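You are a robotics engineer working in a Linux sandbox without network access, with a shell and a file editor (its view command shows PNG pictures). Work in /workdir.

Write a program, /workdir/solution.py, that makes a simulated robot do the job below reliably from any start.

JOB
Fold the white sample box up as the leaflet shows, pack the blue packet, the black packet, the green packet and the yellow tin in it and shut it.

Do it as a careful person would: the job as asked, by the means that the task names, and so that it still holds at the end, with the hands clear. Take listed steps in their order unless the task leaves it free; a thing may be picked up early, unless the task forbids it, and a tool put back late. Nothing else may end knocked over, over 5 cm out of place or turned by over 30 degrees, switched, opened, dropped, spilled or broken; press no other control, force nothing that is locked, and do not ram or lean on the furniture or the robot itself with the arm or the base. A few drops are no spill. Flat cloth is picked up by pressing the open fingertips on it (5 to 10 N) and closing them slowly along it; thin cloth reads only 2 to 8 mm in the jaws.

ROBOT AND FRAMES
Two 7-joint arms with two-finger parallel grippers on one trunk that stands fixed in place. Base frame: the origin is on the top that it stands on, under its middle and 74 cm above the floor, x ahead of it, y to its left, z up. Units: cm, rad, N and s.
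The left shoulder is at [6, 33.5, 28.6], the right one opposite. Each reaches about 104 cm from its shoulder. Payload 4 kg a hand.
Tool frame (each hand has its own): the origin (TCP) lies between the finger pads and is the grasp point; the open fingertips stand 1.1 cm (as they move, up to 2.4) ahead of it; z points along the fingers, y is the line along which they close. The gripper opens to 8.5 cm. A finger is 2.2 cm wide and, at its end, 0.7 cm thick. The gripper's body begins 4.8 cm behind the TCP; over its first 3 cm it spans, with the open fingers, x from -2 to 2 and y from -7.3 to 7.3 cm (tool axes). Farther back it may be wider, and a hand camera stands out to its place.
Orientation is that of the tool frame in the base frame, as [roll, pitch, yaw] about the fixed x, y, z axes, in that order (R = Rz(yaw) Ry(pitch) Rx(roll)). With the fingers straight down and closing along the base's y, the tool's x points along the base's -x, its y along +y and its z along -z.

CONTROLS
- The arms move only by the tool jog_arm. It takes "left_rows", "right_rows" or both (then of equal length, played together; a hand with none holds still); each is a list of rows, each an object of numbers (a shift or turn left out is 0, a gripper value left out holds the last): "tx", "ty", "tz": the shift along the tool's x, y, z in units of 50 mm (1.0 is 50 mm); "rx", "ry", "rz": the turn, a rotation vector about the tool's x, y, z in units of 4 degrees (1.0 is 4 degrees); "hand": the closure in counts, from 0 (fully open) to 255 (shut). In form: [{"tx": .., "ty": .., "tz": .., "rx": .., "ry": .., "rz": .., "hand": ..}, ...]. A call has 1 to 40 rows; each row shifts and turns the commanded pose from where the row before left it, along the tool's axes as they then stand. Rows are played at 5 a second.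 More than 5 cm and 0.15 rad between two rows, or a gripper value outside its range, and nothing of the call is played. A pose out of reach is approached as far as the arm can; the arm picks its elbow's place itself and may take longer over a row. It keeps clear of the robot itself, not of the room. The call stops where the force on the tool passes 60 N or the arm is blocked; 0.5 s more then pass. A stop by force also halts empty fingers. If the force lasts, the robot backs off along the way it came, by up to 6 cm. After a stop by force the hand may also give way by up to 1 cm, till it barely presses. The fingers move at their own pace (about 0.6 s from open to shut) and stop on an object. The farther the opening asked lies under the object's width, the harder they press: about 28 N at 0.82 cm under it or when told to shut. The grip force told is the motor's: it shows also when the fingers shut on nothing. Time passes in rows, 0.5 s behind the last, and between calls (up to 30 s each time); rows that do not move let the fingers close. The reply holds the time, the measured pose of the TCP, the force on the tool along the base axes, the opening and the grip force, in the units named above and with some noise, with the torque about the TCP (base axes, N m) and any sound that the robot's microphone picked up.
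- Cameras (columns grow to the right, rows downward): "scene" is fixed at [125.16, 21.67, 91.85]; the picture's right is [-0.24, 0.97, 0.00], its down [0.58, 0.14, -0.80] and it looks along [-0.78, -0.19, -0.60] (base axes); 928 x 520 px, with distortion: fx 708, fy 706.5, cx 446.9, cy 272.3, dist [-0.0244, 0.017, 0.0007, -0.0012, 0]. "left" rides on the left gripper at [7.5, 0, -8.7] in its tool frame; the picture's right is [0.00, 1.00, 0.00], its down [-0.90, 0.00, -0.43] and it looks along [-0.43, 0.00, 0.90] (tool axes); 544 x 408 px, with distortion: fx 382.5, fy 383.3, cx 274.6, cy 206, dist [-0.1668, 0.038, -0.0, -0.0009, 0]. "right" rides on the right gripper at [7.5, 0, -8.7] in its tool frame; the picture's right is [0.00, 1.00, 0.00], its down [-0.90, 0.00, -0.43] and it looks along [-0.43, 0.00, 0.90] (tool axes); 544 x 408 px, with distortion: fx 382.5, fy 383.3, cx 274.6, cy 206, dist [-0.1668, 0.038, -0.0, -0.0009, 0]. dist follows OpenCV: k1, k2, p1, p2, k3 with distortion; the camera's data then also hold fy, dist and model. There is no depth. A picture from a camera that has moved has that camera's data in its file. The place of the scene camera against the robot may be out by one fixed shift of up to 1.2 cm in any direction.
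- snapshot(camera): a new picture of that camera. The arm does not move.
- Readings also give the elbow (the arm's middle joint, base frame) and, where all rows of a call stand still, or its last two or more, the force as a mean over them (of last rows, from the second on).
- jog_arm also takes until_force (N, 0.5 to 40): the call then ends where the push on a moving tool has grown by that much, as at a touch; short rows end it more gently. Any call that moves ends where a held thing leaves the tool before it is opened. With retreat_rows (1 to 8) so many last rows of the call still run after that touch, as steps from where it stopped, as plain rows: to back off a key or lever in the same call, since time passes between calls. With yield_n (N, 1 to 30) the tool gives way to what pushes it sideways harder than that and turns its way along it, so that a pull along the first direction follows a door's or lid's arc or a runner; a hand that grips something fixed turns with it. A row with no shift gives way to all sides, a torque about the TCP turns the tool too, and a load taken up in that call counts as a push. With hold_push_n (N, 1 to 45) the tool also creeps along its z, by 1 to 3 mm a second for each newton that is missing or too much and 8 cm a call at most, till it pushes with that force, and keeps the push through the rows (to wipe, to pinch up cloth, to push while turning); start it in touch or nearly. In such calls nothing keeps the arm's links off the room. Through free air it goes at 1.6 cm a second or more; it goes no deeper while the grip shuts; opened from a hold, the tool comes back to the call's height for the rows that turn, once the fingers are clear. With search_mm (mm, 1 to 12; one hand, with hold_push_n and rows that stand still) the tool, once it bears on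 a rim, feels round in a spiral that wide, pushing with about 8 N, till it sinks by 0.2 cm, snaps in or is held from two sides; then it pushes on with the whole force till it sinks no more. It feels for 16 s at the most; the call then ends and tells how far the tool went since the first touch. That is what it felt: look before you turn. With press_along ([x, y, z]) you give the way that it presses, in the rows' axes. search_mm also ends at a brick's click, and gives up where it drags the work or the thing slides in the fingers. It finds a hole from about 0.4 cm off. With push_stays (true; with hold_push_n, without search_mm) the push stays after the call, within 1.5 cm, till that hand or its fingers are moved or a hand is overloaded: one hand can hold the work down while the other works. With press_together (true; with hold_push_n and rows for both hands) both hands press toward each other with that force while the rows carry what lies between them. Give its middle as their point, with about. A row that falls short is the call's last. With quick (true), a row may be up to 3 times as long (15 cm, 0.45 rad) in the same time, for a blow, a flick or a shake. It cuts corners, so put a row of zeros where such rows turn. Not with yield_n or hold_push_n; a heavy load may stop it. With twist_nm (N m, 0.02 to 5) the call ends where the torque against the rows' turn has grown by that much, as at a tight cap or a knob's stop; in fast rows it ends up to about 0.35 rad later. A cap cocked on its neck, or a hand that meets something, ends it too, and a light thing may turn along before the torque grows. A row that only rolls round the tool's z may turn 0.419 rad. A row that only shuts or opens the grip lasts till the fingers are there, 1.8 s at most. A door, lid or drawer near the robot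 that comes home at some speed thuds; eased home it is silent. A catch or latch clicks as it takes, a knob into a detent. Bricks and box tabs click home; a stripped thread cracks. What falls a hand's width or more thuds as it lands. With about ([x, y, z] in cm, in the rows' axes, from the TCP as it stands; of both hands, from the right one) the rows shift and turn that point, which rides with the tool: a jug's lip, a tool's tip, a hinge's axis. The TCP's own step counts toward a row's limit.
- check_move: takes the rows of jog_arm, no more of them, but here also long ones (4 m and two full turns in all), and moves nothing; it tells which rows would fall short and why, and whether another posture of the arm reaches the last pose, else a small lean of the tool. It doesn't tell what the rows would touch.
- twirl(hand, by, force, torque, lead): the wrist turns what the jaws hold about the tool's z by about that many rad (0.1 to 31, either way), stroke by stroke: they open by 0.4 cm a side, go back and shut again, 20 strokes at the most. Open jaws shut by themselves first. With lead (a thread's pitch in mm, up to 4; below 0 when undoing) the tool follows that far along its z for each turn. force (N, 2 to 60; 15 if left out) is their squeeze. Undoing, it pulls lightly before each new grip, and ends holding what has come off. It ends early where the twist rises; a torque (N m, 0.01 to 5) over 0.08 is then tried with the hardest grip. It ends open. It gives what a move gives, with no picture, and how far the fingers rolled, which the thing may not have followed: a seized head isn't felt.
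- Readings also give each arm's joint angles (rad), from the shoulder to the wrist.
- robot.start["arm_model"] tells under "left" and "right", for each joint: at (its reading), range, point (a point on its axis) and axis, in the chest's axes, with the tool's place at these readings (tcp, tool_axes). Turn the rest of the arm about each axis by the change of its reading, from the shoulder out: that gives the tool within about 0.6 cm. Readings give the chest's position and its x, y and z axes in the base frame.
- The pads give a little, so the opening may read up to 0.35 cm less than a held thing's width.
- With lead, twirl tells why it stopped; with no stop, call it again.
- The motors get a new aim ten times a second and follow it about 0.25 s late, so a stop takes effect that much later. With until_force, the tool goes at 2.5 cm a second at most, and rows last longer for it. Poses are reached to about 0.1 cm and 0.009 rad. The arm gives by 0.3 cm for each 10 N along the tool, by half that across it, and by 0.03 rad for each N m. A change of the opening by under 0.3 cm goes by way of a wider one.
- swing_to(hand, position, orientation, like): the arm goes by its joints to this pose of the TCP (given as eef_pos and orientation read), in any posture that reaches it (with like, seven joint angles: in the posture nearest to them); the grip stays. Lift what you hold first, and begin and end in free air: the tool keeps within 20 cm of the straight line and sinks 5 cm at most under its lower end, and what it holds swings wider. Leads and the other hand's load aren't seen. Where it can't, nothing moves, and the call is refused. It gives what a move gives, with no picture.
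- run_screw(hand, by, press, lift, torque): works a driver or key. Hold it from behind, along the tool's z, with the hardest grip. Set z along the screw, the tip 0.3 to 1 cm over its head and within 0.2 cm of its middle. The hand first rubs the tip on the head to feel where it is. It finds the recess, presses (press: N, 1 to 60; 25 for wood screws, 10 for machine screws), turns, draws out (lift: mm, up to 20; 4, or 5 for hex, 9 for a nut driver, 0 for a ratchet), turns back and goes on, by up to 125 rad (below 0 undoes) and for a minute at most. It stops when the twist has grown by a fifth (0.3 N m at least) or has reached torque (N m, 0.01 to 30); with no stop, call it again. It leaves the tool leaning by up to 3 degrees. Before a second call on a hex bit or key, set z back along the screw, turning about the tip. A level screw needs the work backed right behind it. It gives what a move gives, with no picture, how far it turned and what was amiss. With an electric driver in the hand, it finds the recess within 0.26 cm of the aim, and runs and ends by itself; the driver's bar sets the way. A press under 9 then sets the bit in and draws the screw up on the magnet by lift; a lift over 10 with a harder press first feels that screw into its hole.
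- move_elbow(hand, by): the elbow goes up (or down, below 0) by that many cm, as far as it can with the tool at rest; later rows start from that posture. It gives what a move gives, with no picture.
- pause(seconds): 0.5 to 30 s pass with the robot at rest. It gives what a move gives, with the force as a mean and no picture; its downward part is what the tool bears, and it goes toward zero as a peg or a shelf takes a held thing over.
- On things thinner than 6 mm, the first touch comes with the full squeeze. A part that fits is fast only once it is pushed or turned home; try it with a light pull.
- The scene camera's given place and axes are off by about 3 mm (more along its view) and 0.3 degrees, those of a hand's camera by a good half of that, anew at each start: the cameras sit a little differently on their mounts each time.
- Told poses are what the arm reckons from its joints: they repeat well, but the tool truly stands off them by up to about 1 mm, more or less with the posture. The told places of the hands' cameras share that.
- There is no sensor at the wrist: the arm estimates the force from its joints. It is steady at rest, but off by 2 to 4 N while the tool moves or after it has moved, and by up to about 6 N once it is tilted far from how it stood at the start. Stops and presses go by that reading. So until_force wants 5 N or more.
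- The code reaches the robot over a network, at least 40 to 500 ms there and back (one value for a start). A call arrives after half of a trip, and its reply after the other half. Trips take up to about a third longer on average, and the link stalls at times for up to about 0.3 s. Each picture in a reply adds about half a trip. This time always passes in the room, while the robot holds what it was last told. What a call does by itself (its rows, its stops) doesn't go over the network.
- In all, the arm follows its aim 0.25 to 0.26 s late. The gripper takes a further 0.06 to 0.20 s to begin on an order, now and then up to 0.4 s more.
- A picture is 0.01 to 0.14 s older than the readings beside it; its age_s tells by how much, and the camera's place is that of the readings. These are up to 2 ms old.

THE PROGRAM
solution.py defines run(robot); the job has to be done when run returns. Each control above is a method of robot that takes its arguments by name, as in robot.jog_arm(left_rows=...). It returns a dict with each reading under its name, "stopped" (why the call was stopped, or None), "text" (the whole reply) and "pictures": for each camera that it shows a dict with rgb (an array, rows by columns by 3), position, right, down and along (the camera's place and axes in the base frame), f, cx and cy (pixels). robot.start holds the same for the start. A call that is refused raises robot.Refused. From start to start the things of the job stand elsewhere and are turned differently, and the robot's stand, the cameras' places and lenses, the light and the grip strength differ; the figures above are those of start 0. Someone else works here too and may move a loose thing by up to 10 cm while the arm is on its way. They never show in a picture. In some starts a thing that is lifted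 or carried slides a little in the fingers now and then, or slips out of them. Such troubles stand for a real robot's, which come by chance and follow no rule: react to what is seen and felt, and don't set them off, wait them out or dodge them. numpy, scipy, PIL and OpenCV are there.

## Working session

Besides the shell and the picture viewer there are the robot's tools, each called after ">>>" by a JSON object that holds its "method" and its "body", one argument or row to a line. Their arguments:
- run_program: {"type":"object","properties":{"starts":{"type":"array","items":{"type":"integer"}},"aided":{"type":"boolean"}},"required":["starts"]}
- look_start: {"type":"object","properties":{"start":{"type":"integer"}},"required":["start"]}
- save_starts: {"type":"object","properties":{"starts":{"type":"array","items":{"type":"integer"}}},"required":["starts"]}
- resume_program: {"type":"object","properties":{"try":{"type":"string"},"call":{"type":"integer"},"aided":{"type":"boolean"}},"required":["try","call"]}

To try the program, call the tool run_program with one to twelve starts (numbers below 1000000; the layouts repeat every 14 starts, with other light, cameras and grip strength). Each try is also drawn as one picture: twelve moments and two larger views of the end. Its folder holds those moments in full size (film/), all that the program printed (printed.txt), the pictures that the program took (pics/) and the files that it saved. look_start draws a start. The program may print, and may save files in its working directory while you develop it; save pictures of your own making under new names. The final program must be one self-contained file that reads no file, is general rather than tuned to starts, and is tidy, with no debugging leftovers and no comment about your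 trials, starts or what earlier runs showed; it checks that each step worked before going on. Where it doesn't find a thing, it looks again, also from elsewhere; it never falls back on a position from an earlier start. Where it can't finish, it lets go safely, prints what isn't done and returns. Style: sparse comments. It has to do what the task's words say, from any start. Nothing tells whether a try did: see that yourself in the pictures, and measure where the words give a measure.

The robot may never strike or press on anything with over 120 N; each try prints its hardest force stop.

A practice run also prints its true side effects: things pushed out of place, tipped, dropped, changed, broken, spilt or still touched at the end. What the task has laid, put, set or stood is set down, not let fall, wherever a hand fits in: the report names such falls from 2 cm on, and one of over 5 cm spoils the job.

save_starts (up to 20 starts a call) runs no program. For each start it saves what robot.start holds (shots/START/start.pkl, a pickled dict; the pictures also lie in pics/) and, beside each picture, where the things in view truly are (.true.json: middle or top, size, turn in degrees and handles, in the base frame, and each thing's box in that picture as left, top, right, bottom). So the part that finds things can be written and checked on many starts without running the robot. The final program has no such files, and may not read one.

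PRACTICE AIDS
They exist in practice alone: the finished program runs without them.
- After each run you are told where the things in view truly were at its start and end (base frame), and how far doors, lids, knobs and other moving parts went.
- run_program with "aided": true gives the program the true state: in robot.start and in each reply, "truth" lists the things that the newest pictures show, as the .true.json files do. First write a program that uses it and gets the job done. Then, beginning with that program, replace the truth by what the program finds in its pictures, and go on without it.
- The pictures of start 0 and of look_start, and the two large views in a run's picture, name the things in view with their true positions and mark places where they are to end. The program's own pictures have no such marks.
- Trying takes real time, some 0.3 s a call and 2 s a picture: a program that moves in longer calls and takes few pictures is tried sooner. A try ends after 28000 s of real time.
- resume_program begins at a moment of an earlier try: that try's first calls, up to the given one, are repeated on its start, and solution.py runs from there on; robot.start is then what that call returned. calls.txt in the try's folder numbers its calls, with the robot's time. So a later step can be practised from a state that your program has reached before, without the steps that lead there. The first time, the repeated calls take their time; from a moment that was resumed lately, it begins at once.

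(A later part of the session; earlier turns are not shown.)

>>> {"method": "resume_program", "body": {
  "try": "044_start4",
  "call": 453,
  "aided": true
}}

```text
start 4: the program ran to its end; ended at 1502 s after 73 calls; force stops 0; side effects: none; picture: runs/048_start4/film.png
truly, at the start (base frame, cm): white sample box middle [23.4, -28.4, 0.2], turned 43.0 degrees; blue packet middle [43.9, -49.1, 1.0], turned -65.0 degrees; white sample box inside top [23.3, -28.2, 0.3], turned 43.0 degrees; black packet middle [36.5, -51.3, 0.9], turned -43.0 degrees; green packet middle [45.0, -19.1, 1.0], turned 74.0 degrees; yellow tin middle [25.6, -57.4, 0.9], turned 0.0 degrees; leaflet middle [27.0, 8.3, 13.3], turned -55.0 degrees; white sample box right front ear middle [38.6, -28.1, 0.2], turned to -0.0 degrees (shut 90.0, open 0.0); white sample box inner wall middle [34.4, -40.0, 0.2], turned to -0.0 degrees (shut 90.0, open 0.0); white sample box wall top middle [32.4, -37.9, 0.2], turned to -0.0 degrees (shut 90.0, open 0.0); white sample box front wall middle [30.4, -35.8, 0.2], turned to -0.0 degrees (shut 90.0, open 0.0); white sample box right side middle [31.6, -20.7, 0.2], turned to -0.0 degrees (shut 90.0, open 0.0); white sample box right back ear middle [24.5, -13.3, 0.2], turned to 0.0 degrees (shut 90.0, open 0.0); white sample box right lid wing middle [16.9, -6.7, 0.2], turned to 0.0 degrees (shut 90.0, open 0.0); white sample box left side middle [15.3, -36.1, 0.2], turned to 0.0 degrees (shut 90.0, open 0.0); white sample box back wall middle [16.4, -20.9, 0.2], turned to -0.0 degrees (shut 90.0, open 0.0)
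truly, at the end (base frame, cm): white sample box middle [31.7, -30.0, 0.2], turned -135.0 degrees; blue packet middle [32.4, -25.7, 1.3], turned -44.0 degrees; black packet middle [31.1, -34.5, 1.2], turned -45.0 degrees; green packet middle [27.3, -29.8, 1.3], turned -44.0 degrees; yellow tin middle [36.4, -31.2, 1.2], turned -47.0 degrees; white sample box lid middle [32.1, -30.4, 5.2], turned to 91.1 degrees (shut 90.0, open 0.0); white sample box back wall middle [37.2, -35.4, 2.7], turned to 89.4 degrees (shut 90.0, open 0.0); white sample box right back ear middle [32.9, -39.3, 2.7], turned to 89.6 degrees (shut 90.0, open 0.0); white sample box left back ear middle [41.0, -31.0, 2.7], turned to 89.6 degrees (shut 90.0, open 0.0); white sample box right lid wing middle [26.2, -36.0, 3.2], turned to 92.6 degrees (shut 90.0, open 0.0); white sample box left lid wing middle [37.5, -24.5, 3.2], turned to 94.6 degrees (shut 90.0, open 0.0); white sample box right side middle [25.6, -36.2, 2.7], turned to 89.3 degrees (shut 90.0, open 0.0); white sample box wall top middle [26.5, -24.9, 5.3], turned to 87.5 degrees (shut 90.0, open 0.0); white sample box left side middle [37.8, -23.8, 2.7], turned to 89.3 degrees (shut 90.0, open 0.0); white sample box lid flap middle [27.0, -25.4, 3.0], turned to 89.0 degrees (shut 90.0, open 0.0); white sample box inner wall middle [26.7, -25.1, 2.8], turned to 91.6 degrees (shut 90.0, open 0.0)
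truly, parts that move: white sample box right front ear turns from 90 (shut) to 0 (open) degrees: -0 at the start, -0 to 90.4 on the way, 89.6 at the end; white sample box inner wall turns from 90 (shut) to 0 (open) degrees: -0 at the start, -0 to 92.3 on the way, 91.6 at the end; white sample box wall top turns from 90 (shut) to 0 (open) degrees: -0 at the start, -0 to 88.3 on the way, 87.5 at the end; white sample box front wall turns from 90 (shut) to 0 (open) degrees: -0 at the start, -0 to 90.3 on the way, 89.4 at the end; white sample box right side turns from 90 (shut) to 0 (open) degrees: -0 at the start, -0 to 89.3 on the way, 89.3 at the end; white sample box right back ear turns from 90 (shut) to 0 (open) degrees: 0 at the start, 0 to 90.1 on the way, 89.6 at the end; white sample box right lid wing turns from 90 (shut) to 0 (open) degrees: 0 at the start, 0 to 92.7 on the way, 92.6 at the end; white sample box left side turns from 90 (shut) to 0 (open) degrees: 0 at the start, 0 to 89.3 on the way, 89.3 at the end
```

```bash
cd /workdir; cut -c1-170 runs/048_start4/log.txt
```

```text
[453 1298s 1r] FOLD back right 0 0
      462 [pinch]) l p [-0.08 -7.32  4.9 ] lag [ 0.08 -0.01  0.11] F [-1. -1.  2.] gap 0.97 | lf=64 | [0.12 0.16] 0
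      464 [near] r p [ 0.02 28.22  3.75] lag [-0.02 -0.01 -0.  ] F [-2.  0.  2.] gap 4.03 | lf=64 | [0.12 0.16] 0
      466 [pinch]) r p [ 0.02 28.26  3.79] lag [-0.02 -0.05 -0.04] F [-1.  0.  1.] gap 0.32 | lf=72 | [0.12 0.16] 0
      468 [swing] r p [ 0.09 13.84 21.82] lag [-0.1   0.02  0.04] F [-3.  1.  2.] gap 0.32 | bw=59 l=12 lf=38 | [0.12 0.16] 0
      471 [leave] r p [ 0.1  24.71 18.27] lag [-0.1   0.04 -0.05] F [-2. -1.  1.] gap 4.00 | bw=24 lf=58 | [0.12 0.16] 0
      473 [leave]) l p [-0.08 -7.31  4.89] lag [ 0.08 -0.02  0.12] F [-1.  1. -0.] gap 3.49 | bw=24 lf=58 | [0.12 0.16] 0
   look at [  19.6  -20.1 -116.8] err [0.02 0.69] -0.8 m0.87 n1 back=28 | bw=24 fw=89 llwng=95 lf=58 rlwng=93 wt=88
[476 1349s 63r] SLIDE left [ 0. -7.  5.] 0.0 to [  31.6  -30.1 -136.8] 7
   look at [  31.5  -30.2 -134.5] err [-0.04  0.03] 1.5 m0.88 n1 | 
[488 1390s 90r] FOLD lid right 0 1
   look at [  31.5  -30.2 -134.5] err [0.28 0.03] 0.5 m0.99 n2 lid=89 | bw=89 fw=89 iw=92 llwng=95 l=91 lf=89 rlwng=93 wt=88
## The box is folded, packed and shut.
END 185r bw=89 fw=89 iw=92 lbe=90 lfe=90 llwng=95 ls=89 l=91 lf=89 rbe=90 rfe=90 rlwng=93 rs=89 wt=88
```

```bash
cd /workdir; ls; ls src dev; wc -l src/*.py; cat dev/build.sh; cat dev/brief.sh
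```

```text
dev
pics
runs
shots
solution.py
src
start0
dev:
a.txt
b.txt
brief.sh
build.sh
data.py
e.py
e1.py
e2.py
e3.py
e4.py
e5.py
e6.py
e7.py
e8.py
e_steps_044.py
ed.py
last.sh
lib0.py
lib1.py
lib2.py
maps.py
mont.py
o1.txt
o2.txt
off.py
ov.py
rect.py
rooms
sol036.py
steps.py
steps_v1.py
t.py
t10.py
t11.py
t12.py
t13.py
t14.py
t15.py
t16.py
t17.py
t2.py
t3.py
t4.py
t5.py
t9.py
tmap.py
tmap2.py
util.py
v.png
v0.png
v1.png
v10.png
v11.png
v2.png
v4.png
v6.png
w.png

src:
a_base.py
b_rig.py
c_model.py
d_vision.py
dbg.py
e_steps.py
f_plan.py
g_job.py
   166 src/a_base.py
   268 src/b_rig.py
    87 src/c_model.py
   353 src/d_vision.py
   110 src/dbg.py
   386 src/e_steps.py
   205 src/f_plan.py
   447 src/g_job.py
  2022 total
# build.sh [final | RESUME STOP]
cd /workdir/src
cat a_base.py b_rig.py c_model.py d_vision.py e_steps.py f_plan.py g_job.py > ../solution.py
if [ "$1" != final ]; then cat dbg.py >> ../solution.py; echo "RESUME, STOP, VERBOSE = ${1:-None}, ${2:-None}, ${3:-None}" >> ../solution.py; fi
python3 -m py_compile ../solution.py; rm -rf ../__pycache__
# brief.sh [run number]: anomalies with the step they came in
cd /workdir/runs; date; n=${1:-$(ls -d */ | tail -1 | cut -c1-3)}
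for d in ${n}_*/; do echo "== $d"; python3 - $d <<'PY'
import sys,re
L=open(sys.argv[1]+'log.txt').read().split('\n'); step=''; shown=None; n={}
for l in L:
    if l.startswith('['):
        step=l; k=l.split()[3]; n[k]=n.get(k,0)+1; continue
    odd = l.startswith(('##','END','Trace','  File','    ')) and not l.startswith('      ') and 'click, click' not in l or l.startswith(('   hover','   found','   press')) or re.match(r'^[A-Za-z]+Error',l)
    m=re.search(r'bears ([-\d.]+)',l); odd = odd or m and float(m[1])<.55
    m=re.search(r'err \[ *([-\d.]+) +([-\d.]+) *\] ([-\d.]+) m([\d.]+)',l); odd = odd or m and (max(abs(float(m[1])),abs(float(m[2])))>.55 or abs(float(m[3]))>2 or float(m[4])<.88)
    if odd:
        if shown is not step and not l.startswith(('END','## The box is')): print(step[:130]); shown=step
        print(l[:150])
print(n, step[:18])
PY
done
```

```bash
cd /workdir; cat src/e_steps.py
```

```text
# ---------------------------------------------------------------- the folds, in the box's frame

Grasp = namedtuple('Grasp', 'p R width opening drawback')


def tip(point, R, gap=OPEN, edge=0., grip=None, push=(0, 0, 0)):
    """The pose that puts the fingertips' middle, plus edge, at point."""
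    return np.asarray(point, float) - edge - R[:, 2] * tip_ahead(gap), R, gap if grip is None else grip, np.array(push)


def nudge(point, toward, lean=0, gap=OPEN, push=(0, 0, 0)):
    """Both fingertips side by side, their leading edge at point, the camera trailing."""
    R = facing(down(toward, lean), -toward)
    return tip(point, R, gap, -1.1 * R[:, 0], push=push)


def raised(pose, by):
    return (pose[0] + by * Z, *pose[1:3])


def centres_of(poses):
    return np.array([p + hand_balls(gap) @ R.T for p, R, gap, *_ in poses])


def key_poses(poses):
    """The first pose and the few others that differ most, in their order."""
    shapes = centres_of(poses)[:, [0, 7, HAND_BALLS - 1]]
    chosen = [0]
    while True:
        away = norm(shapes[:, None] - shapes[chosen]).max(-1).min(-1)
        if away.max() < 4.5 or len(chosen) == 7:
            return [poses[i] for i in sorted(chosen)]
        chosen.append(away.argmax())


class Way:
    """One hand's part in a step: named stretches of poses, begun from a hover above the first."""

    def __init__(self, drawback=0., hover=7., foot=(0, 0), **stretches):
        self.stretches, self.drawback, self.foot = stretches, drawback, foot
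        self.poses = [pose for stretch in stretches.values() for pose in stretch]
        self.hover = raised(self.poses[0], hover)
        self.keys = key_poses([self.hover] + self.poses)
        self.centres = centres_of(self.poses)
        self.helpers = [None]

    def __getitem__(self, name):
        return self.stretches[name]

    def from_points(self, points):
        return (norm(self.centres[:, :, None] - points) - RADII[:HAND_BALLS, None]).min(initial=9)

    def low(self):
        """Points that outline where the hand comes down to the height of the things."""
        radii = np.broadcast_to(RADII[:HAND_BALLS], self.centres.shape[:2])
        low = self.centres[..., 2] - radii < 2.2
        return np.concatenate([self.centres[low] + radii[low][:, None] * d for d in (X, -X, Y, -Y)])


def holders(work, spots, away, standing, gap=0):
    """Ways for the other hand to press the blank down, clear of the working hand and the standing walls."""
    walls = box_points(standing, 1)
    walls, found = walls[walls[:, 2] > 1], []
    for lean, turn, side in itertools.product((0, 20, 35), (0, 45, -45, 90, -90), (1, -1)):
        back = spin(Z, np.radians(turn)) @ away
        R = facing(down(-back, lean), side * back)
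        for rank, spot in enumerate(spots):
            touch = tip((*spot, CARD + 1.1 * sin(lean)), R, gap)
            way = Way(lean / 60 + rank * .2, foot=spot, press=[raised(touch, .8), touch])
            if (way.from_points(walls) > .1 and (lean or side > 0)
                    and apart(work.centres, way.centres[1], HAND, HAND).min() > 2.4):
                found.append(way)
                break
    return sorted(found, key=lambda way: way.drawback)


class Step:
    """goal: the hinge angles that it leaves; least: what its own hinge has to measure then;
    halfway: shapes that a failure may leave; feet: points that need the table under them, and by how much."""
    feet, least, halfway, focus, manner = [], 0, [], (0, 0), {}

    def sweep(self, angles):
        before = box_points(angles)
        moved = [box_points({**angles, **{k: a * u + angles.get(k, 0) * (1 - u) for k, a in self.goal.items()}})
                 for u in (.5, 1)]
        points = np.concatenate([before] + moved)
        return points[np.unique(np.round(points / 2), axis=0, return_index=True)[1]]


class Crease(Step):
    """Lifts a flat panel by the friction on its edge, gets under it and overbends it, as it springs back."""

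    def __init__(self, hinge, point, length, over, dwell, rest, least, spots, standing, gap=OPEN):
        self.name, self.goal, self.least, self.dwell = hinge, {hinge: rest}, least, dwell
        self.out = out = PANELS[hinge][1]
        self.feet, self.focus = [(*point, -.5)], (0, 0 if point[1] < 10 else 17)
        self.radial = radial = lambda a: out * cos(a) + Z * sin(a)
        along = lambda a: Z * cos(a) - out * sin(a)

        def at(u, z, lean=0, push=(0, 0, 0)):
            return nudge((*point, z) + u * out, -out, lean, gap, push)

        def arc(a, r):
            return r * cos(a) + .15 * sin(a), .15 + r * sin(a) - .15 * cos(a)

        self.lifted = 30 if over else 52
        ways = dict(
            catch=[at(length + .9, 1), at(length + .8, 0, 0, -Z), at(length, 0, 0, -Z),
                   at(length, 0, 0, -12 * out - Z)],
            lift=[at(*arc(a, length), 0, -12 * radial(a) + 2 * along(a)) for a in (0, 4, 15, 30, 42, 52)
                  if a <= self.lifted],
            back=[at(*arc(self.lifted / 2.3, length)), at(length + .7, .9 if over else 1.5)])
        if over:
            ways['under'] = [at(length + .5, 0), at(length, 0, 0, -7 * out)] + [
                at(length * cos(a), length * (sin(a) - sin(8)), 0, -7 * radial(a) + 2 * along(a)) for a in (25, 42)]
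            ways['over'] = [at(length * cos(60), .6 * length, 8, -4 * out), at(*arc(90, .7 * length), 12, -5 * out)] + [
                at(*arc(a, .72 * length), np.clip(165 - a, 0, 12), 5.5 * along(a)) for a in np.linspace(105, over, 5)]
            ways['leave'] = [at(*arc(a, .75 * length), 12) for a in (145, 120) if a < over] + [
                at(*arc(90, .8 * length), 12), at(2, .9 * length, 12), at(3, 8, 12)]
        work = Way(**ways)
        work.helpers = holders(work, spots, -out, standing)
        self.works = [work]

    def perform(self, act, way):
        act.hold()
        caught = act.angles.get(self.name, 0) > 9
        for _ in range(0 if caught else 3):
            act.work(way['catch'][1:], .4)
            act.settle_on(way['catch'][-1], self.out)
            act.work(way['lift'], .35)
            caught = act.bears(way['lift'][-1], -self.radial(self.lifted)) > .4
            act.work(way['back'], .6)
            if caught:
                break
        if 'over' not in way.stretches:
            return need(caught, 'the edge slipped off the fingers')
        act.work(way['under'], .45)
        act.work(way['over'], .6)
        act.rig.wait(self.dwell)
        act.work(way['leave'], 1.2)


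class Ear(Step):
    """Turns an ear in with one finger while the other backs the side wall."""
    least = 68

    def __init__(self, s, t):
        self.name = ('ear', s, t)
        self.goal = {self.name: 86}

        def at(a, flip, z=1.3, u=.4, v=-.6):
            ear, inward = t * Y * cos(a) - s * X * sin(a), -t * Y * sin(a) - s * X * cos(a)
            corner = np.array([s * (8.65 + u + 1.1 * cos(a) + .35 * sin(a)), t * (7.33 + v), z])
            return tip(corner + ear * 1.65, facing(-Z, -flip * inward), 2.6)

        self.works = [Way(hover=6, near=[at(0, f, u=3), at(0, f, u=1.5)],
                          turn=[at(a, f) for a in range(0, 91, 15)] + [at(90, f, v=-3.3)],
                          leave=[at(90, f, v=0), at(90, f, v=2.5), at(90, f, 7, v=2.8)]) for f in SIGNS]
        spots = [(0, -13), (-3 * s, -13)] if t > 0 else [(0, 13), (0, 19)]
        for work in self.works:
            work.helpers = holders(work, spots, -t * Y, WALLS, 6)

    def perform(self, act, way):
        act.hold()
        act.work(way['near'], 2)
        act.work(way['turn'], .6)
        act.rig.wait(1.5)
        act.work(way['leave'], 1.2)


class Front(Step):
    """Pulls the front wall up, rolls the inner wall over the ears and presses its tabs into the floor."""
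    name, goal, least, feet = 'front', {'front': 90, 'top': 80, 'inner': 100}, 80, [(0, -7, 1.5)]
    halfway = [{'front': 47, 'top': 7, 'inner': 11}, {'front': 51, 'top': 40, 'inner': 62}]

    def __init__(self):
        self.works = [self.way(flip) for flip in SIGNS]
        for work in self.works:
            work.helpers = holders(work, [(0, 2.5), (0, 4)], Y, WALLS)

    @staticmethod
    def way(flip):
        def at(u, z, lean, gap, finger=0, grip=None):
            R = facing(down(Y, lean), flip * X)
            outward = R[:, 1] * np.sign(-R[1, 1])
            return tip((0, -7.66 - u, z), R, gap, finger * outward * gap / 2, grip)

        def pinch(a, lean, grip=0):
            return at(5.12 * cos(a) + .25 + 2.45 * sin(lean), .15 + 5.12 * sin(a) + 2.45 * cos(lean), lean, 0, 0, grip)

        def bear(lean, z, grip, y=0, push=0):
            R = facing(down(flip * X, lean), flip * X)
            return np.array([0, -7.16 + y, z]), R, grip, -push * Z

        return Way(
            hover=5,
            scoop=[at(11.8, 4, 25, 4.5, 1), at(11.6, .45, 25, 4.5, 1), at(10.3, .5, 25, 4.5, 1), at(8.6, 1.7, 25, 4.5, 1)]
            + [pinch(0, 25)] * 4,
            pull=[pinch(a, 25 - a / 3) for a in (15, 30, 45, 60, 75, 92)],
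            free=[pinch(75, 10), pinch(55, 25)] + [pinch(55, 25, 4.3)] * 3 + [at(9, 13, 22, 4.3), at(10.5, 12, 22, 4.3, -1)],
            roll=[at(u, z, 22, 4.3, -1) for u, z in ((8.5, 7.3), (5, 8), (2.5, 8.7), (0, 8.8), (-2, 8.1), (-3.2, 6.7))],
            tuck=[at(.35, z, lean, 3.9, 1) for z, lean in ((4.3, 22), (3, 12), (2.4, 0))],
            close=[at(.35, 2.4, 0, gap, 1) for gap in (3.1, 2.3, 1.5)],
            lean=[bear(0, 4.7, 1.5), bear(45, 4, 1.5), bear(45, 3.5, 1.5)],
            press=[bear(45, 3.5, .5)] * 3 + [bear(45, 2.9, .5, y, 32) for y in (0, -.4, .4, 0)],
            harder=[bear(45, 2.9, 0, 0, 32)] * 2 + [bear(45, 2.9, 0, y, 44) for y in (0, -.5, .5, 0)],
            ease=[bear(45, 2.9, 1.5, 0, 12)] * 2 + [bear(45, 3.5, 1.5)],
            leave=[bear(45, 3.5, 3)] * 2 + [bear(45, 5, 3.5), bear(45, 9, 3.5), bear(45, 11, 3.5, -3)])

    def perform(self, act, way):
        act.hold()
        if act.angles.get('front', 0) < 25:
            act.work(way['scoop'][1:2], 1.5)
            act.work(way['scoop'][2:], .5)
            need(act.rig.gap(act.worker) > .12, 'the inner wall is not between the fingers')
            act.work(way['pull'], .6)
            act.rig.wait(2)
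            act.work(way['free'], 1.2)
        stands = act.angles.get('front', 0) > self.least  # it does so only on its tabs
        if not stands:
            act.rig.heard = ''
        act.hold()
        act.work(way['roll'][:1], 2)
        act.work(way['roll'][1:], .6)
        act.work(way['tuck'], .4)
        act.work(way['close'], .2)
        act.work(way['lean'], .6)
        for _ in range(3):
            act.work(way['press'], .25)
            act.work(way['harder'], .25)
            act.work(way['ease'], .4)
            if act.rig.heard.count('click') >= 2:
                break
        act.work(way['leave'], 1)
        need(stands or act.rig.heard.count('click') >= 2, 'the tabs did not click home')


def rear(y, z, push=(0, 0, 0)):
    return nudge((0, y, z), -Y, 30, push=push)


def fore(y, z, lean=0, push=(0, 0, 0)):
    return nudge((0, y, z), Y, lean, push=push)


def front_pinches():
    return [[pinch] + [(*pinch[:2], .45)] * 3
            for pinch in (tip((0, -7.33, 2.6), facing(-Z, flip * X), 1, grip=3.5) for flip in SIGNS)]


class Back(Step):
    """Swings the lid up by its flap, pulled taut, so that it comes to rest high enough to get under it."""
    name, goal, least, feet, focus = 'back', {'back': 29}, 18, [(0, -7.6, 1.5), (0, 7.6, 1.5)], (0, 14)

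    def __init__(self):
        def swing(a, flip, grip=0, pull=3, depth=1.4):
            flap = np.r_[0, polar(72 + .53 * a)]
            root = np.r_[0, [7.66, .15] + 19.38 * polar(a)]
            return tip(root + depth * flap, facing(-flap, flip * X), 0, grip=grip, push=np.r_[0, pull * polar(a)])

        self.works = [Way(
            hover=4,
            near=[swing(0, f, 4, 0, 5.5), swing(0, f, 4, 0)],
            pinch=[swing(0, f, gap, 0) for gap in (2, 0, 0, 0)],
            swing=[swing(a, f) for a in (0, 10, 20, 30, 40, 50, 60, 68)],
            leave=[swing(a, f, pull=1) for a in (55, 42, 30)] + [swing(30, f, 4, 0)] * 3 + [swing(30, f, 4, 0, 6)])
            for f in SIGNS]
        for work in self.works:
            work.helpers = [Way(pinch=pinch, leave=pinch[:1] * 3) for pinch in front_pinches()]

    def sweep(self, angles):
        return np.concatenate([box_points({**angles, 'back': a}) for a in (0, 34, 68)])

    def perform(self, act, way):
        act.help(act.other['pinch'])
        act.work(way['near'], .7)
        act.work(way['pinch'])
        need(act.rig.gap(act.worker) > .12, 'the flap is not between the fingers')
        act.work(way['swing'], 1)
        act.rig.wait(2)
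        act.work(way['leave'], 1.2)
        act.help(act.other['leave'])


class Lid(Step):
    """Raises the back wall, tips the lid over its hinge, tucks the flap in and presses the lid level."""
    name, goal, least = 'lid', {'back': 90, 'lid': 90, 'flap': 90}, 84
    feet, manner = [(0, -7.6, 1.5), (0, 7.6, 1.5), (0, 0, 6.5)], {'tilts': (-20, -8), 'height': 26, 'count': 2}
    halfway = [{'back': 52, 'lid': 15}, {'back': 52, 'lid': 52}, {'back': 85, 'lid': 60}]

    def __init__(self):
        def on_lid(a, s):
            return [7.66, 5.26] + s * polar(90 + a) + .15 * polar(a)

        def on_flap(short, a):
            return [7.66, 5.26] + 14.27 * polar(180 - short) + 2.2 * polar(180 - short + a) + .15 * polar(90 - short + a)

        work = Way(
            up=[rear(*p) for p in ((29, 4), (24.8, 4), (23.5, 6), (20.5, 10.3), (16, 14), (12.8, 14.3), (10, 11.5),
                                   (7.9, 8.6))],
            wait=[rear(9.5, 8.4)],
            start=[rear(*on_lid(a, 3.5), -3 * Y) for a in (5, 20)],
            tip=[rear(*on_lid(a, 3.5), -3 * Y) for a in (35, 45)] + [rear(*on_lid(60, 3.2), -3 * Y - 2 * Z)],
            pin=[rear(*on_lid(60, 1), -3 * Y - f * Z) for f in (6, 13)],
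            leave=[rear(*on_lid(60, 1)), rear(9, 9)])
        work.helpers = [Way(
            pinch=pinch,
            let_go=pinch[:1] * 3 + [raised(pinch[0], 5), (pinch[0][0] + 5 * Z - 6 * Y, *pinch[0][1:3]), fore(-13, 7)],
            stop=[fore(-12, 2), fore(-7.85, 2)],
            duck=[fore(-7.85, 2.5, 30)],
            reach=[fore(-12, 4, 30), fore(-12, 14, 15), fore(*on_flap(30, 59) + [-.7, 1.3], 15)],
            tuck=[fore(*on_flap(*pair), 15) for pair in ((30, 59), (26, 80), (22, 100), (17, 105), (12, 102))],
            over=[fore(-8, 7, 15), fore(-8, 11, 10), fore(-3, 11, 5)],
            press=[fore(-3, 7), fore(-3, 5.35)],
            leave=[fore(-3, 6.2), fore(-3, 10)]) for pinch in front_pinches()]
        self.works = [work]

    def sweep(self, angles):
        return np.concatenate([box_points({**angles, 'back': a, 'lid': b}) for a, b in ((25, 0), (55, 10), (90, 0))])

    def perform(self, act, way):
        other = act.other
        act.help(other['pinch'])
        act.work(way['up'], 1.2)
        act.rig.wait(2)
        act.work(way['wait'])
        act.help(other['let_go'], 3)
        act.help(other['stop'], 1.2)
        act.work(way['start'], .6)
        act.help(other['duck'], .6)
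        act.work(way['tip'], .6)
        act.work(way['pin'], .4)
        act.help(other['reach'], 2)
        act.help(other['tuck'], .4)
        act.help(other['over'], 1.2)
        act.help(other['press'], .5)
        act.rig.wait(3)
        act.work(way['leave'], .5)
        act.help(other['leave'][:1], .3)
        act.help(other['leave'][1:], 2)


def grasps(name):
    """Ways to hold a thing, in its own frame."""
    found = []
    rolls = range(0, 360, 45 if 'tin' in name else 90)
    for cant, lean, roll, spare in itertools.product((0, 14, -14), (0, 15, -15, 30, -30), rolls, (2.5, 1.2)):
        width = THINGS[name][roll % 180 == 0]
        R = spin(Z, np.radians(roll)) @ spin(X, np.radians(cant)) @ spin(Y, np.radians(lean)) @ facing(-Z, X)
        pose = tip((0, 0, .5 + .9 * abs(sin(lean)) + (width / 2 + .4) * abs(sin(cant))), R, width)
        drawback = abs(lean) / 30 + abs(cant) / 4 + 2 * (width > THINGS[name][1]) + 1.5 * (spare < 2)
        found.append(Grasp(pose[0], R, width, min(width + spare, OPEN), drawback))
    return sorted(found, key=lambda grasp: grasp.drawback)


class Pack(Step):
    """Only tells the planner that a hand has to reach a thing's slot."""
    goal, feet = {}, [(0, 0, 4)]

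    def __init__(self, name):
        self.name = name
        self.works = [Way(g.drawback, put=placed((*SLOTS[name], 90), [(g.p, g.R, g.width + .8)]))
                      for g in grasps(name) if g.drawback < .6 and abs(g.R[1, 1]) > .9]


WALLS = {**{('side', s): 88 for s in SIGNS}, **{('ear', s, t): 86 for s in SIGNS for t in SIGNS}}


def all_steps():
    """Groups in their order; within a group any order will do."""
    tray = {**WALLS, **Front.goal}
    wings = {('wing', s): 92 for s in SIGNS}
    return [
        [Crease(('side', s), (8.65 * s, 0), 5.1, 153, 5, 88, 80, [(-3 * s, 0), (-5 * s, 0)], {('side', -s): 88})
         for s in SIGNS],
        [Ear(s, t) for s in SIGNS for t in SIGNS],
        [Crease('inner', (0, -13.1), 5.53, 0, 0, 18, 0, [(0, -1), (0, 2.5)], WALLS)],
        [Front()],
        [Crease(('wing', s), (8.19 * s, 21.3), 4.22, 166, 2, 92, 84, [(-3 * s, 20), (-4.8 * s, 20)],
                {**tray, ('wing', -s): 92}, 4.5) for s in SIGNS]
        + [Crease('flap', (0, 27.04), 4.2, 112, 2, 63, 45, [(0, 18), (0, 16)], {**tray, **wings})],
        *([Pack(name)] for name in THINGS),
        [Back()],
        [Lid()]]
```

```bash
cd /workdir; cat src/g_job.py
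```

```text
# ---------------------------------------------------------------- the job

SURVEY = ((30, 22, -150), (42, 14, -90), (27, 15, -10), (56, 36, 0), (36, 46, 80), (46, 10, 30))
MOST_SETBACKS = 5
HOLDING = 28
RESTS = ((40, 40), (32, 22), (30, 56), (55, 45), (14, 63))
Load = namedtuple('Load', 'name grasp gap source level')


class Act:
    """Plays a step's stretches at the box's place."""

    def __init__(self, rig, choice, place, angles):
        self.rig, self.worker, self.other, self.angles = rig, choice.hand, choice.helper, angles
        self.place, self.held_at = place, place

    def work(self, poses, step=1.):
        self.rig.go(self.worker, placed(self.place, poses), step)

    def help(self, poses, step=1.):
        self.rig.go(OTHER[self.worker], placed(self.held_at, poses), step)

    def hold(self):
        self.rig.press(OTHER[self.worker], placed(self.held_at, self.other['press'])[1], HOLDING)

    def settle_on(self, pose, out):
        """Corrects the box's place by where the pressing fingers really meet its edge."""
        for _ in range(4):
            miss = (to_local(self.place, self.rig.pose(self.worker)[0]) - pose[0]) @ out
            if abs(miss) < .08:
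                break
            self.place = self.place + to_base((0, 0, self.place[2]), miss * out)
            need(displaced(self.place, self.held_at) < 1.6, 'the blank gives way')
            self.work([pose], .4)

    def bears(self, pose, direction):
        """Share of the intended push that meets resistance."""
        direction = to_base((0, 0, self.place[2]), direction)
        intended = self.rig.give(self.worker) @ placed(self.place, [pose])[0][3]
        return self.rig.lag(self.worker) @ direction / (intended @ direction)


class Job:
    def __init__(self, robot):
        self.rig, self.groups = Rig(robot), all_steps()
        self.place, self.angles, self.things, self.packed = None, {}, {}, {}
        self.whites, self.views, self.surveyed = {}, [], False
        self.planner = self.rechecked = self.last = self.load = None

    @property
    def box(self):
        return self.place, self.angles

    @property
    def height(self):
        return max(box_points(self.angles)[:, 2].max() + 4, 9)

    # ---- looking

    def shoot(self, camera):
        view = View(camera, self.rig.picture(camera), {h: self.rig.body(h) for h in HANDS}, self.rig.room)
        if camera in self.whites:
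            view.balance(*self.whites[camera])
        return view

    def tour(self, height):
        views = []
        for k in range(len(SURVEY)):
            goals = {}
            for hand, (x, y, azimuth) in zip(HANDS, (SURVEY[k], SURVEY[k - 2])):
                camera_side = np.r_[polar(azimuth * SIDE[hand]), 0]
                goals[hand] = np.array([x, y * SIDE[hand], height]), facing(-Z, camera_side), OPEN
            self.rig.travel(goals, height)
            views += [self.shoot(camera) for camera in HANDS + ('scene',) * (k in (1, 4))]
        return views

    def survey(self):
        views = []
        for height in (40, 36, 44):
            views += self.tour(height)
            for camera in HANDS + ('scene',):
                self.whites[camera] = guess_white([v for v in views if v.camera == camera])
            for view in views:
                view.balance(*self.whites[view.camera])
            self.place = find_box(views, {})
            roomy = Room(views, self.place, {}).roomy
            found = {name: find_thing(views, name, self.box, roomy) for name in THINGS}
            self.things = {name: place for name, (place, quality) in found.items() if quality > .3}
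            seen = box_match(views, *self.box)[0] > .75
            if seen and len(self.things) == len(THINGS):
                break
        need(seen, 'the flat box was not found')
        need(len(self.things) == len(THINGS), 'not found: ' + ', '.join(set(THINGS) - set(self.things)))
        self.rig.room = Room(views, self.place, self.things)
        self.planner = Planner(self.rig.room)
        self.look_at_box((0, 6), count=2)
        self.map_room(views + self.views)
        self.surveyed = True

    def map_room(self, views):
        """Looks straight down past the nearest tall things, to learn how much of the space before them is free."""
        wanted = (norm(GROUND[..., :2] - self.place[:2]) < 36) & (from_columns(GROUND) > 5) & (GROUND[..., 0] > 2)
        for left in range(3, -1, -1):
            room = self.rig.room = self.planner.room = Room(views, self.place, self.things)
            tall = GROUND[wanted & room.solid[..., 11]]
            if not left or not len(tall):
                break
            spot = tall[(norm(tall[:, :2] - self.place[:2]) - tall[:, 0] / 2).argmin()]
            wanted &= norm(GROUND - spot) > 12
            try:
                views.append(self.look(spot, spot + 10 * np.array([X, Y, -X, -Y]), height=52, tilts=(21, 14)))
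            except Trouble as trouble:
                print('Setback:', trouble)

    def bring(self, goals, poses=(), sight=None, height=0):
        """Moves hands to their goals; an idle one waits clear of the coming poses and of a line of sight."""
        if len(goals) == 1:
            (hand, goal), = goals.items()
            idle = OTHER[hand]
            busy = np.array([balls(hand, *pose[:2], OPEN)[0] for pose in (goal, *poses)])

            def clearance(pose):
                own = balls(idle, *pose[:2], OPEN)[0]
                seen = 99 if sight is None else (norm(own[:, None] - sight) - RADII[:, None]).min() - 3
                return min(apart(own, busy).min(), seen, 8) - norm(pose[0] - now[0]) / 100
            now = self.rig.pose(idle)
            rests = [(np.array([x, y * SIDE[idle], 38.]), facing(-Z, np.array([x - 6, (y - 33.5) * SIDE[idle], 0])))
                     for x, y in RESTS]
            rest = max(rests + [now] * int(now[0][2] > 28), key=clearance)
            goals = goals if rest is now else {**goals, idle: rest}
        self.rig.travel(goals, max(height, self.height))

    def look(self, focus, around, earlier=(), height=40, tilts=(18, 4, -10), toward=None):
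        """A picture from above, from another side than the earlier ones."""
        def liking(hand, pose):
            p, R = self.rig.pose(hand)
            alike = max((view.axes[0] @ pose[1][:, 1] for view in earlier), default=0)
            effort = norm(pose[0] - p) / 40 + abs(posture(hand, *pose[:2])[6] - self.rig.joints(hand)[6]) / 2
            return (toward(pose[1][:, 0]) if toward else 0) - effort - 2.5 * max(alike, -.3)
        hand, pose = self.planner.viewpoint(focus, height, tilts, liking)
        self.bring({hand: pose}, sight=np.concatenate([around + (pose[0] - around) * u for u in (.1, .35, .6, .85)]))
        return self.shoot(hand)

    def look_at_box(self, focus=(0, 0), loose=(), shapes=(), count=1, **manner):
        """Measures the box's place and the hinges named in loose, and tells its shape from the other ones given."""
        def fit(place):
            fits = [fit_box(views, place, angles) for angles in (self.angles, *shapes)]
            best = max(fits, key=lambda fit: fit[2] + 4 * (fit is fits[0]))
            place, angles, _ = fit_box(views, *best[:2], loose, .4) if loose else best
            return box_match(views, place, angles)[0], place, angles

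        views = []
        for _ in range(count + 2):
            views.append(self.look(to_base(self.place, (*focus, 0)), to_base(self.place, box_points(self.angles, 8)),
                                   views, toward=lambda side: abs(side[:2] @ polar(self.place[2])), **manner))
            if len(views) < count:
                continue
            best = fit(self.place)
            if best[0] < .85:
                near = norm(GROUND[..., :2] - self.place[:2]) < 16
                moved = fit(find_box(views, best[2], near, self.place[2] + np.arange(-60, 61, 5)))
                best = moved if moved[0] > best[0] + .05 else best
            if best[0] >= .85:
                break
        need(best[0] > .75, 'the box does not look as it should')
        self.place, self.angles, self.views = *best[1:], views
        for name, at in self.things.items():
            if in_view(views, name, at) and fit_thing(views, name, at, self.box)[1] < .3:
                self.find(name)

    def find(self, name):
        """Looks for a thing near its last place, then all over the table."""
        last, views = self.things[name] * [1, 1, 0], []
        ring = last + 10 * np.array([X, Y, -X, -Y])
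        for attempt in range(4):
            views += [self.look(last, ring, views)] if attempt < 2 else self.tour(40)
            place, quality = find_thing(views, name, self.box, self.rig.room.roomy & (
                norm(GROUND - last) < (22 if attempt < 2 else 200)))
            if quality > (.5 if attempt == 0 else .3):
                self.things[name] = place
                return
        raise Trouble(f'the {name} is not to be found')

    def box_stayed(self, hand):
        """A hovering hand's picture can only raise a doubt, which a look from above then settles."""
        near, before = [self.shoot(hand)], self.place
        share = box_match(near, *self.box)[0]
        other = fit_box(near, *self.box, step=1.5)[0]
        if share > .6 and (displaced(before, other) < 1.4 or box_match(near, other, self.angles)[0] < share + .08):
            return True
        if self.rechecked is not None and displaced(before, self.rechecked) < .7:
            return True
        self.look_at_box((0, 6))
        self.rechecked = before
        return False

    # ---- moving things

    def others(self, name):
        packed = {other: np.r_[to_base(self.place, at * [1, 1, 0])[:2], at[2] + self.place[2]]
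                  for other, at in self.packed.items()}
        return {other: at for other, at in {**self.things, **packed}.items() if other != name}

    def obstacles(self, name):
        box = to_base(self.place, box_points(self.angles, 1))
        tops = [edge_points(np.array_split(solid(other, at), 2)[1], .7)
                for other, at in self.others(name).items()]
        return cKDTree(np.concatenate([box[box[:, 2] > 1]] + tops))

    def carry(self, name, hand, grasp, target, level=0.):
        """Picks a thing up and sets it down at target. False if it was not where it had been seen."""
        rig, source = self.rig, self.things[name]

        def at(place, z, gap=None):
            return placed(place, [(grasp.p + z * Z, grasp.R, gap)])[0]
        self.bring({hand: at(source, 7, grasp.opening)}, [at(source, 0), at((source + target) / 2, 7), at(target, 0)])
        seen, quality = fit_thing([self.shoot(hand)], name, source, self.box)
        seen[2] = source[2] + wrap(2 * (seen[2] - source[2])) / 2
        if quality < .3 or norm(seen[:2] - source[:2]) > 1.5 or abs(seen[2] - source[2]) > 15:
            self.find(name)
            return False
        self.planner.doubts[name, hand, grasp.R.tobytes()] += 1
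        on_card = CARD * on_grid([to_base(self.place, mid) for mid, _ in panels(self.angles).values()])
        lying = from_grid(on_card, seen[None])[0]
        rig.go(hand, [at(seen, 7)], 2)
        rig.lower(hand, at(seen, lying))
        held = rig.grip(hand, grasp.width - 1)
        need(held > grasp.width - .7, f'the {name} is not between the fingers')
        rig.carrying, self.things[name] = hand, seen
        self.load = Load(name, grasp, held, seen, lying)
        self.set_down(target, level)
        self.planner.doubts[name, hand, grasp.R.tobytes()] -= 1
        return True

    def still_held(self):
        hand = self.rig.carrying
        if self.rig.gap(hand) > self.load.gap - .4 and self.rig.reading[hand + '_gripper_force'] > 8:
            return True
        self.things[self.load.name] = np.r_[self.rig.pose(hand)[0][:2], self.load.source[2]]
        self.rig.carrying = None
        return False

    def set_down(self, place, level):
        rig, hand, (name, grasp, *_) = self.rig, self.rig.carrying, self.load
        pose = placed(place, [(grasp.p + level * Z, grasp.R, None)])[0]
        rig.travel({hand: raised(pose, 7)}, 10)
        need(self.still_held(), f'the {name} slipped out')
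        for _ in range(2):
            if rig.pose(hand)[0][2] > pose[0][2] + .8:
                rig.play({hand: [pose]}, .5, until_force=8)
        need(self.still_held(), f'the {name} slipped out')
        need(rig.pose(hand)[0][2] < pose[0][2] + 1.2, f'the {name} does not go down')
        rig.grip(hand, grasp.width + .8)
        rig.carrying, self.things[name] = None, place
        rig.rise(hand, self.height + 1)

    def spots(self, name, zones):
        """Free places for a thing on the table, and their merits. zones: points to keep off, most urgent first."""
        room, radius = self.rig.room, norm(footprint(name)).max()
        points = GROUND[::2, ::2].reshape(-1, 3)
        points = points[(from_grid(room.inland, points) > 3.5) & (room.free(points) > radius + 2)
                        & (from_columns(points) > radius + 3)]
        spare = np.min([from_thing(*other, points) - radius for other in self.others(name).items()], 0).clip(max=5)
        away = np.array([cKDTree(zone[:, :2]).query(points[:, :2])[0] - radius for zone in zones])
        line = np.linspace(self.things[name] * [1, 1, 0], points, 12)[2:-2] + 14 * Z
        barred = np.minimum(room.free(line), from_columns(line)).min(0) < 4
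        merits = (4 * np.cumprod(away > 1.5, 0).mean(0) + 3 * (away.min(0) > 1.5) + np.clip(away.min(0), 0, 9) / 4
                  + spare / 3 + np.minimum(from_grid(room.inland, points), 7) / 3
                  + np.minimum(room.free(points), 10) / 4 - np.maximum(12 - points[:, 0], 0) / 3
                  - norm(points[:, :2] - self.things[name][:2]) / 40 - 2 * barred)
        good = (spare > 1) & (away[:2].min(0) > 1.2)
        yaws = np.arange(0, 360, 30)
        return (points[good, None] + yaws[:, None] * Z).reshape(-1, 3), merits[good].repeat(len(yaws))

    def park(self, name, zones):
        zones = [to_base(self.place, box_points(self.angles, 2))] + zones
        move = self.planner.transfer(name, self.things[name], *self.spots(name, zones), self.obstacles(name), 9)
        need(move, f'the {name} cannot be put aside')
        self.carry(name, *move)

    def slots(self, name):
        """Places for a thing in the box, and their merits."""
        local = np.array([(*SLOTS[name], yaw) for yaw in (90, 270)] + list(itertools.product(
            np.arange(-6, 6.1, .5), np.arange(-5, 5.1, .5), range(0, 360, 90))))
        outline = edge_points(np.array_split(solid(name, np.zeros(3)), 2)[0], 1)
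        inside = (abs(spread(outline, local)[..., :2] - (0, .3)) < (7.8, 6.7)).all((1, 2))
        places = np.c_[to_base(self.place, local * [1, 1, 0])[:, :2], local[:, 2] + self.place[2]]
        spare = np.min([from_thing(*other, spread(outline, places)).min(1) for other in self.others(name).items()], 0)
        merits = (4 * np.minimum(spare, .5) - 1.5 * norm(local[:, :2] - SLOTS[name])
                  - 3 * (local[:, 2] % 180 == 0) * ('tin' not in name))
        return places[inside & (spare > .1)], merits[inside & (spare > .1)]

    def pack(self, name):
        slots, merits = self.slots(name)
        obstacles = self.obstacles(name)
        need(len(slots), f'there is no room for the {name}')
        move = self.planner.transfer(name, self.things[name], slots, merits, obstacles, 2.6)
        if not move:
            return self.hand_over(name, slots[np.argsort(-merits)[:8]], obstacles)
        if not self.carry(name, *move, CARD):
            return False
        self.look_at_box()
        place = self.things[name] = fit_thing(self.views, name, self.things[name], self.box, .2, [0])[0]
        need((abs(to_local(self.place, solid(name, place))[:, :2]) < (8.8, 8)).all(), f'the {name} is not in the box')
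        self.packed[name] = np.r_[to_local(self.place, place * [1, 1, 0])[:2], self.things.pop(name)[2] - self.place[2]]
        return True

    def hand_over(self, name, slots, obstacles):
        """Sets a thing down where a hand that reaches into the box can take it."""
        box = to_base(self.place, box_points(self.angles, 2))
        spots, merits = self.spots(name, [box])
        onward = np.full(len(spots), -np.inf)
        for grasp, hand in itertools.product([g for g in grasps(name) if g.drawback < .6], HANDS):
            if self.planner.can_hold(hand, grasp, grasp.width + .8, slots, obstacles).max() > 0:
                onward = np.maximum(onward, self.planner.can_hold(hand, grasp, grasp.opening, spots, obstacles))
        move = self.planner.transfer(name, self.things[name], spots, merits + 2 * onward, obstacles, 9)
        need(move, f'no hand can bring the {name} to the box')
        self.carry(name, *move)

    def in_the_way(self, points, places):
        hits = touching(self.things, points, places)
        return [name for name, hit in zip(self.things, hits.any(0)) if hit]

    def relocate(self):
        """Slides the box some way toward a better place, or first puts aside what lies in its path."""
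        path, held, options = self.planner.relocation(self.groups, *self.box, self.things)
        points = box_points(self.angles, 2)
        blocked = touching(self.things, points, path).any(1)
        free = np.argmax(blocked[1:]) if blocked[1:].any() else len(path) - 1
        runs = np.minimum(np.cumprod(held, 0).sum(0) - 1, min(free, 10) if is_flat(self.angles) else free)
        if free < min(3, len(path) - 1):
            name = self.in_the_way(points, path[free + 1][None])[0]
            return self.park(name, list(spread(points, path[free + 1:])))
        best = np.argmax([run - 2 * way.drawback - 9 * (run < 1) - self.planner.doubts[hand, way.foot]
                          for run, (way, hand) in zip(runs, options)])
        (way, hand), path = options[best], path[:runs[best] + 1]
        self.slide(hand, way, path)

    def slide(self, hand, way, path):
        rig = self.rig
        self.bring({hand: placed(self.place, [way.hover])[0]}, [placed(at, way['take'])[0] for at in path[::2]])
        if not self.box_stayed(hand):
            return
        rig.go(hand, placed(self.place, [way.hover]), 2)
        rig.lower(hand, placed(self.place, way['take'])[0])
        rig.go(hand, placed(self.place, way['hold'] * 3), .5)
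        path = np.r_[[self.place], ndimage.uniform_filter1d(path, 3, 0)[1:-1], path[-1:]]
        try:
            rig.go(hand, [placed(at, way['hold'])[0] for at in path], 1, .06)
        finally:
            p, R = rig.pose(hand)
            self.place = min(path, key=lambda at: norm(to_base(at, way['hold'][0][0]) - p)
                             + 10 * norm(turn_between(to_base(at, p, way['hold'][0][1])[1], R)))
        rig.go(hand, placed(self.place, way['take'] * 3 + [way.hover]), 2)
        self.look_at_box((0, 6))

    # ---- folding

    def fold(self, choice):
        step, ways = choice.step, {OTHER[choice.hand]: choice.helper, choice.hand: choice.work}
        ways = {hand: way for hand, way in ways.items() if way}
        zone = np.concatenate([step.sweep(self.angles)] + [way.low() for way in ways.values()])
        for name in self.in_the_way(zone, self.place[None]):
            return self.park(name, [to_base(self.place, zone)])
        self.bring({hand: placed(self.place, [way.hover])[0] for hand, way in ways.items()},
                   placed(self.place, choice.work.keys))
        if not self.box_stayed(choice.hand):
            return False
        self.planner.doubts[choice] += 1
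        self.last = step
        for hand, way in ways.items():
            self.rig.go(hand, placed(self.place, [way.hover]), 2)
            self.rig.lower(hand, placed(self.place, way.poses[:1])[0])
        step.perform(Act(self.rig, choice, *self.box), choice.work)
        self.rig.disentangle(self.height, list(reversed(ways)))
        before, self.angles = self.angles, {**self.angles, **step.goal}
        self.look_at_box(step.focus, [step.name], [{**before, **shape} for shape in [{}] + step.halfway], **step.manner)
        need(all(self.angles.get(name, 0) >= min(step.least, angle - 5) for name, angle in step.goal.items() if step.least),
             f'the fold stands at only {self.angles[step.name]} degrees')
        self.angles = {**before, **step.goal}
        return True

    def let_go(self):
        """A load goes back to where it lay."""
        rig = self.rig
        rig.wait(.5)
        if rig.carrying and self.still_held():
            self.set_down(self.load.source, self.load.level)
        for hand in HANDS:
            rig.aim[hand] = rig.pose(hand)
            if rig.pose(hand)[0][2] < 25:
                rig.play({hand: [(*rig.aim[hand], min(rig.gap(hand) + 1.2, OPEN))] * 3})
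        rig.disentangle(self.height + 3)

    def advance(self):
        steps = self.groups[0]
        choice = self.planner.choose(steps, *self.box)
        if not choice:
            return self.relocate()
        if self.pack(choice.step.name) if isinstance(choice.step, Pack) else self.fold(choice):
            steps.remove(choice.step)
            self.groups = [group for group in self.groups if group]
            return True

    def take_stock(self):
        """After a setback: how far has the last fold come?"""
        step = self.last
        if not step or step not in self.groups[0]:
            return self.look_at_box((0, 4), count=2)
        flat = {name: 0 for name in step.goal}
        self.look_at_box(step.focus, [step.name], [{**self.angles, **shape} for shape in (flat, step.goal, *step.halfway)], 2)

    def withdraw(self):
        self.let_go()
        self.rig.travel({hand: ready(hand) for hand in HANDS}, self.height)

    def run(self):
        setbacks, idle, upset = 0, 0, False
        while self.groups:
            need(idle < 20, 'the work makes no headway')
            try:
                if upset:
                    self.withdraw()
                if not self.surveyed:
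                    self.survey()
                elif upset:
                    self.take_stock()
                setbacks, idle, upset = (0, 0, False) if self.advance() else (setbacks, idle + 1, False)
            except Trouble as trouble:
                print('Setback:', trouble)
                setbacks, upset = setbacks + 1, True
                need(setbacks < MOST_SETBACKS, trouble)


def run(robot):
    job = Job(robot)
    try:
        job.run()
        print('The box is folded, packed and shut.')
    except Trouble as trouble:
        print(f'Stopped, as {trouble}. Not done:', ', '.join(str(step.name) for group in job.groups for step in group))
    try:
        job.withdraw()
    except Trouble as trouble:
        print('The hands could not draw back all the way:', trouble)
```

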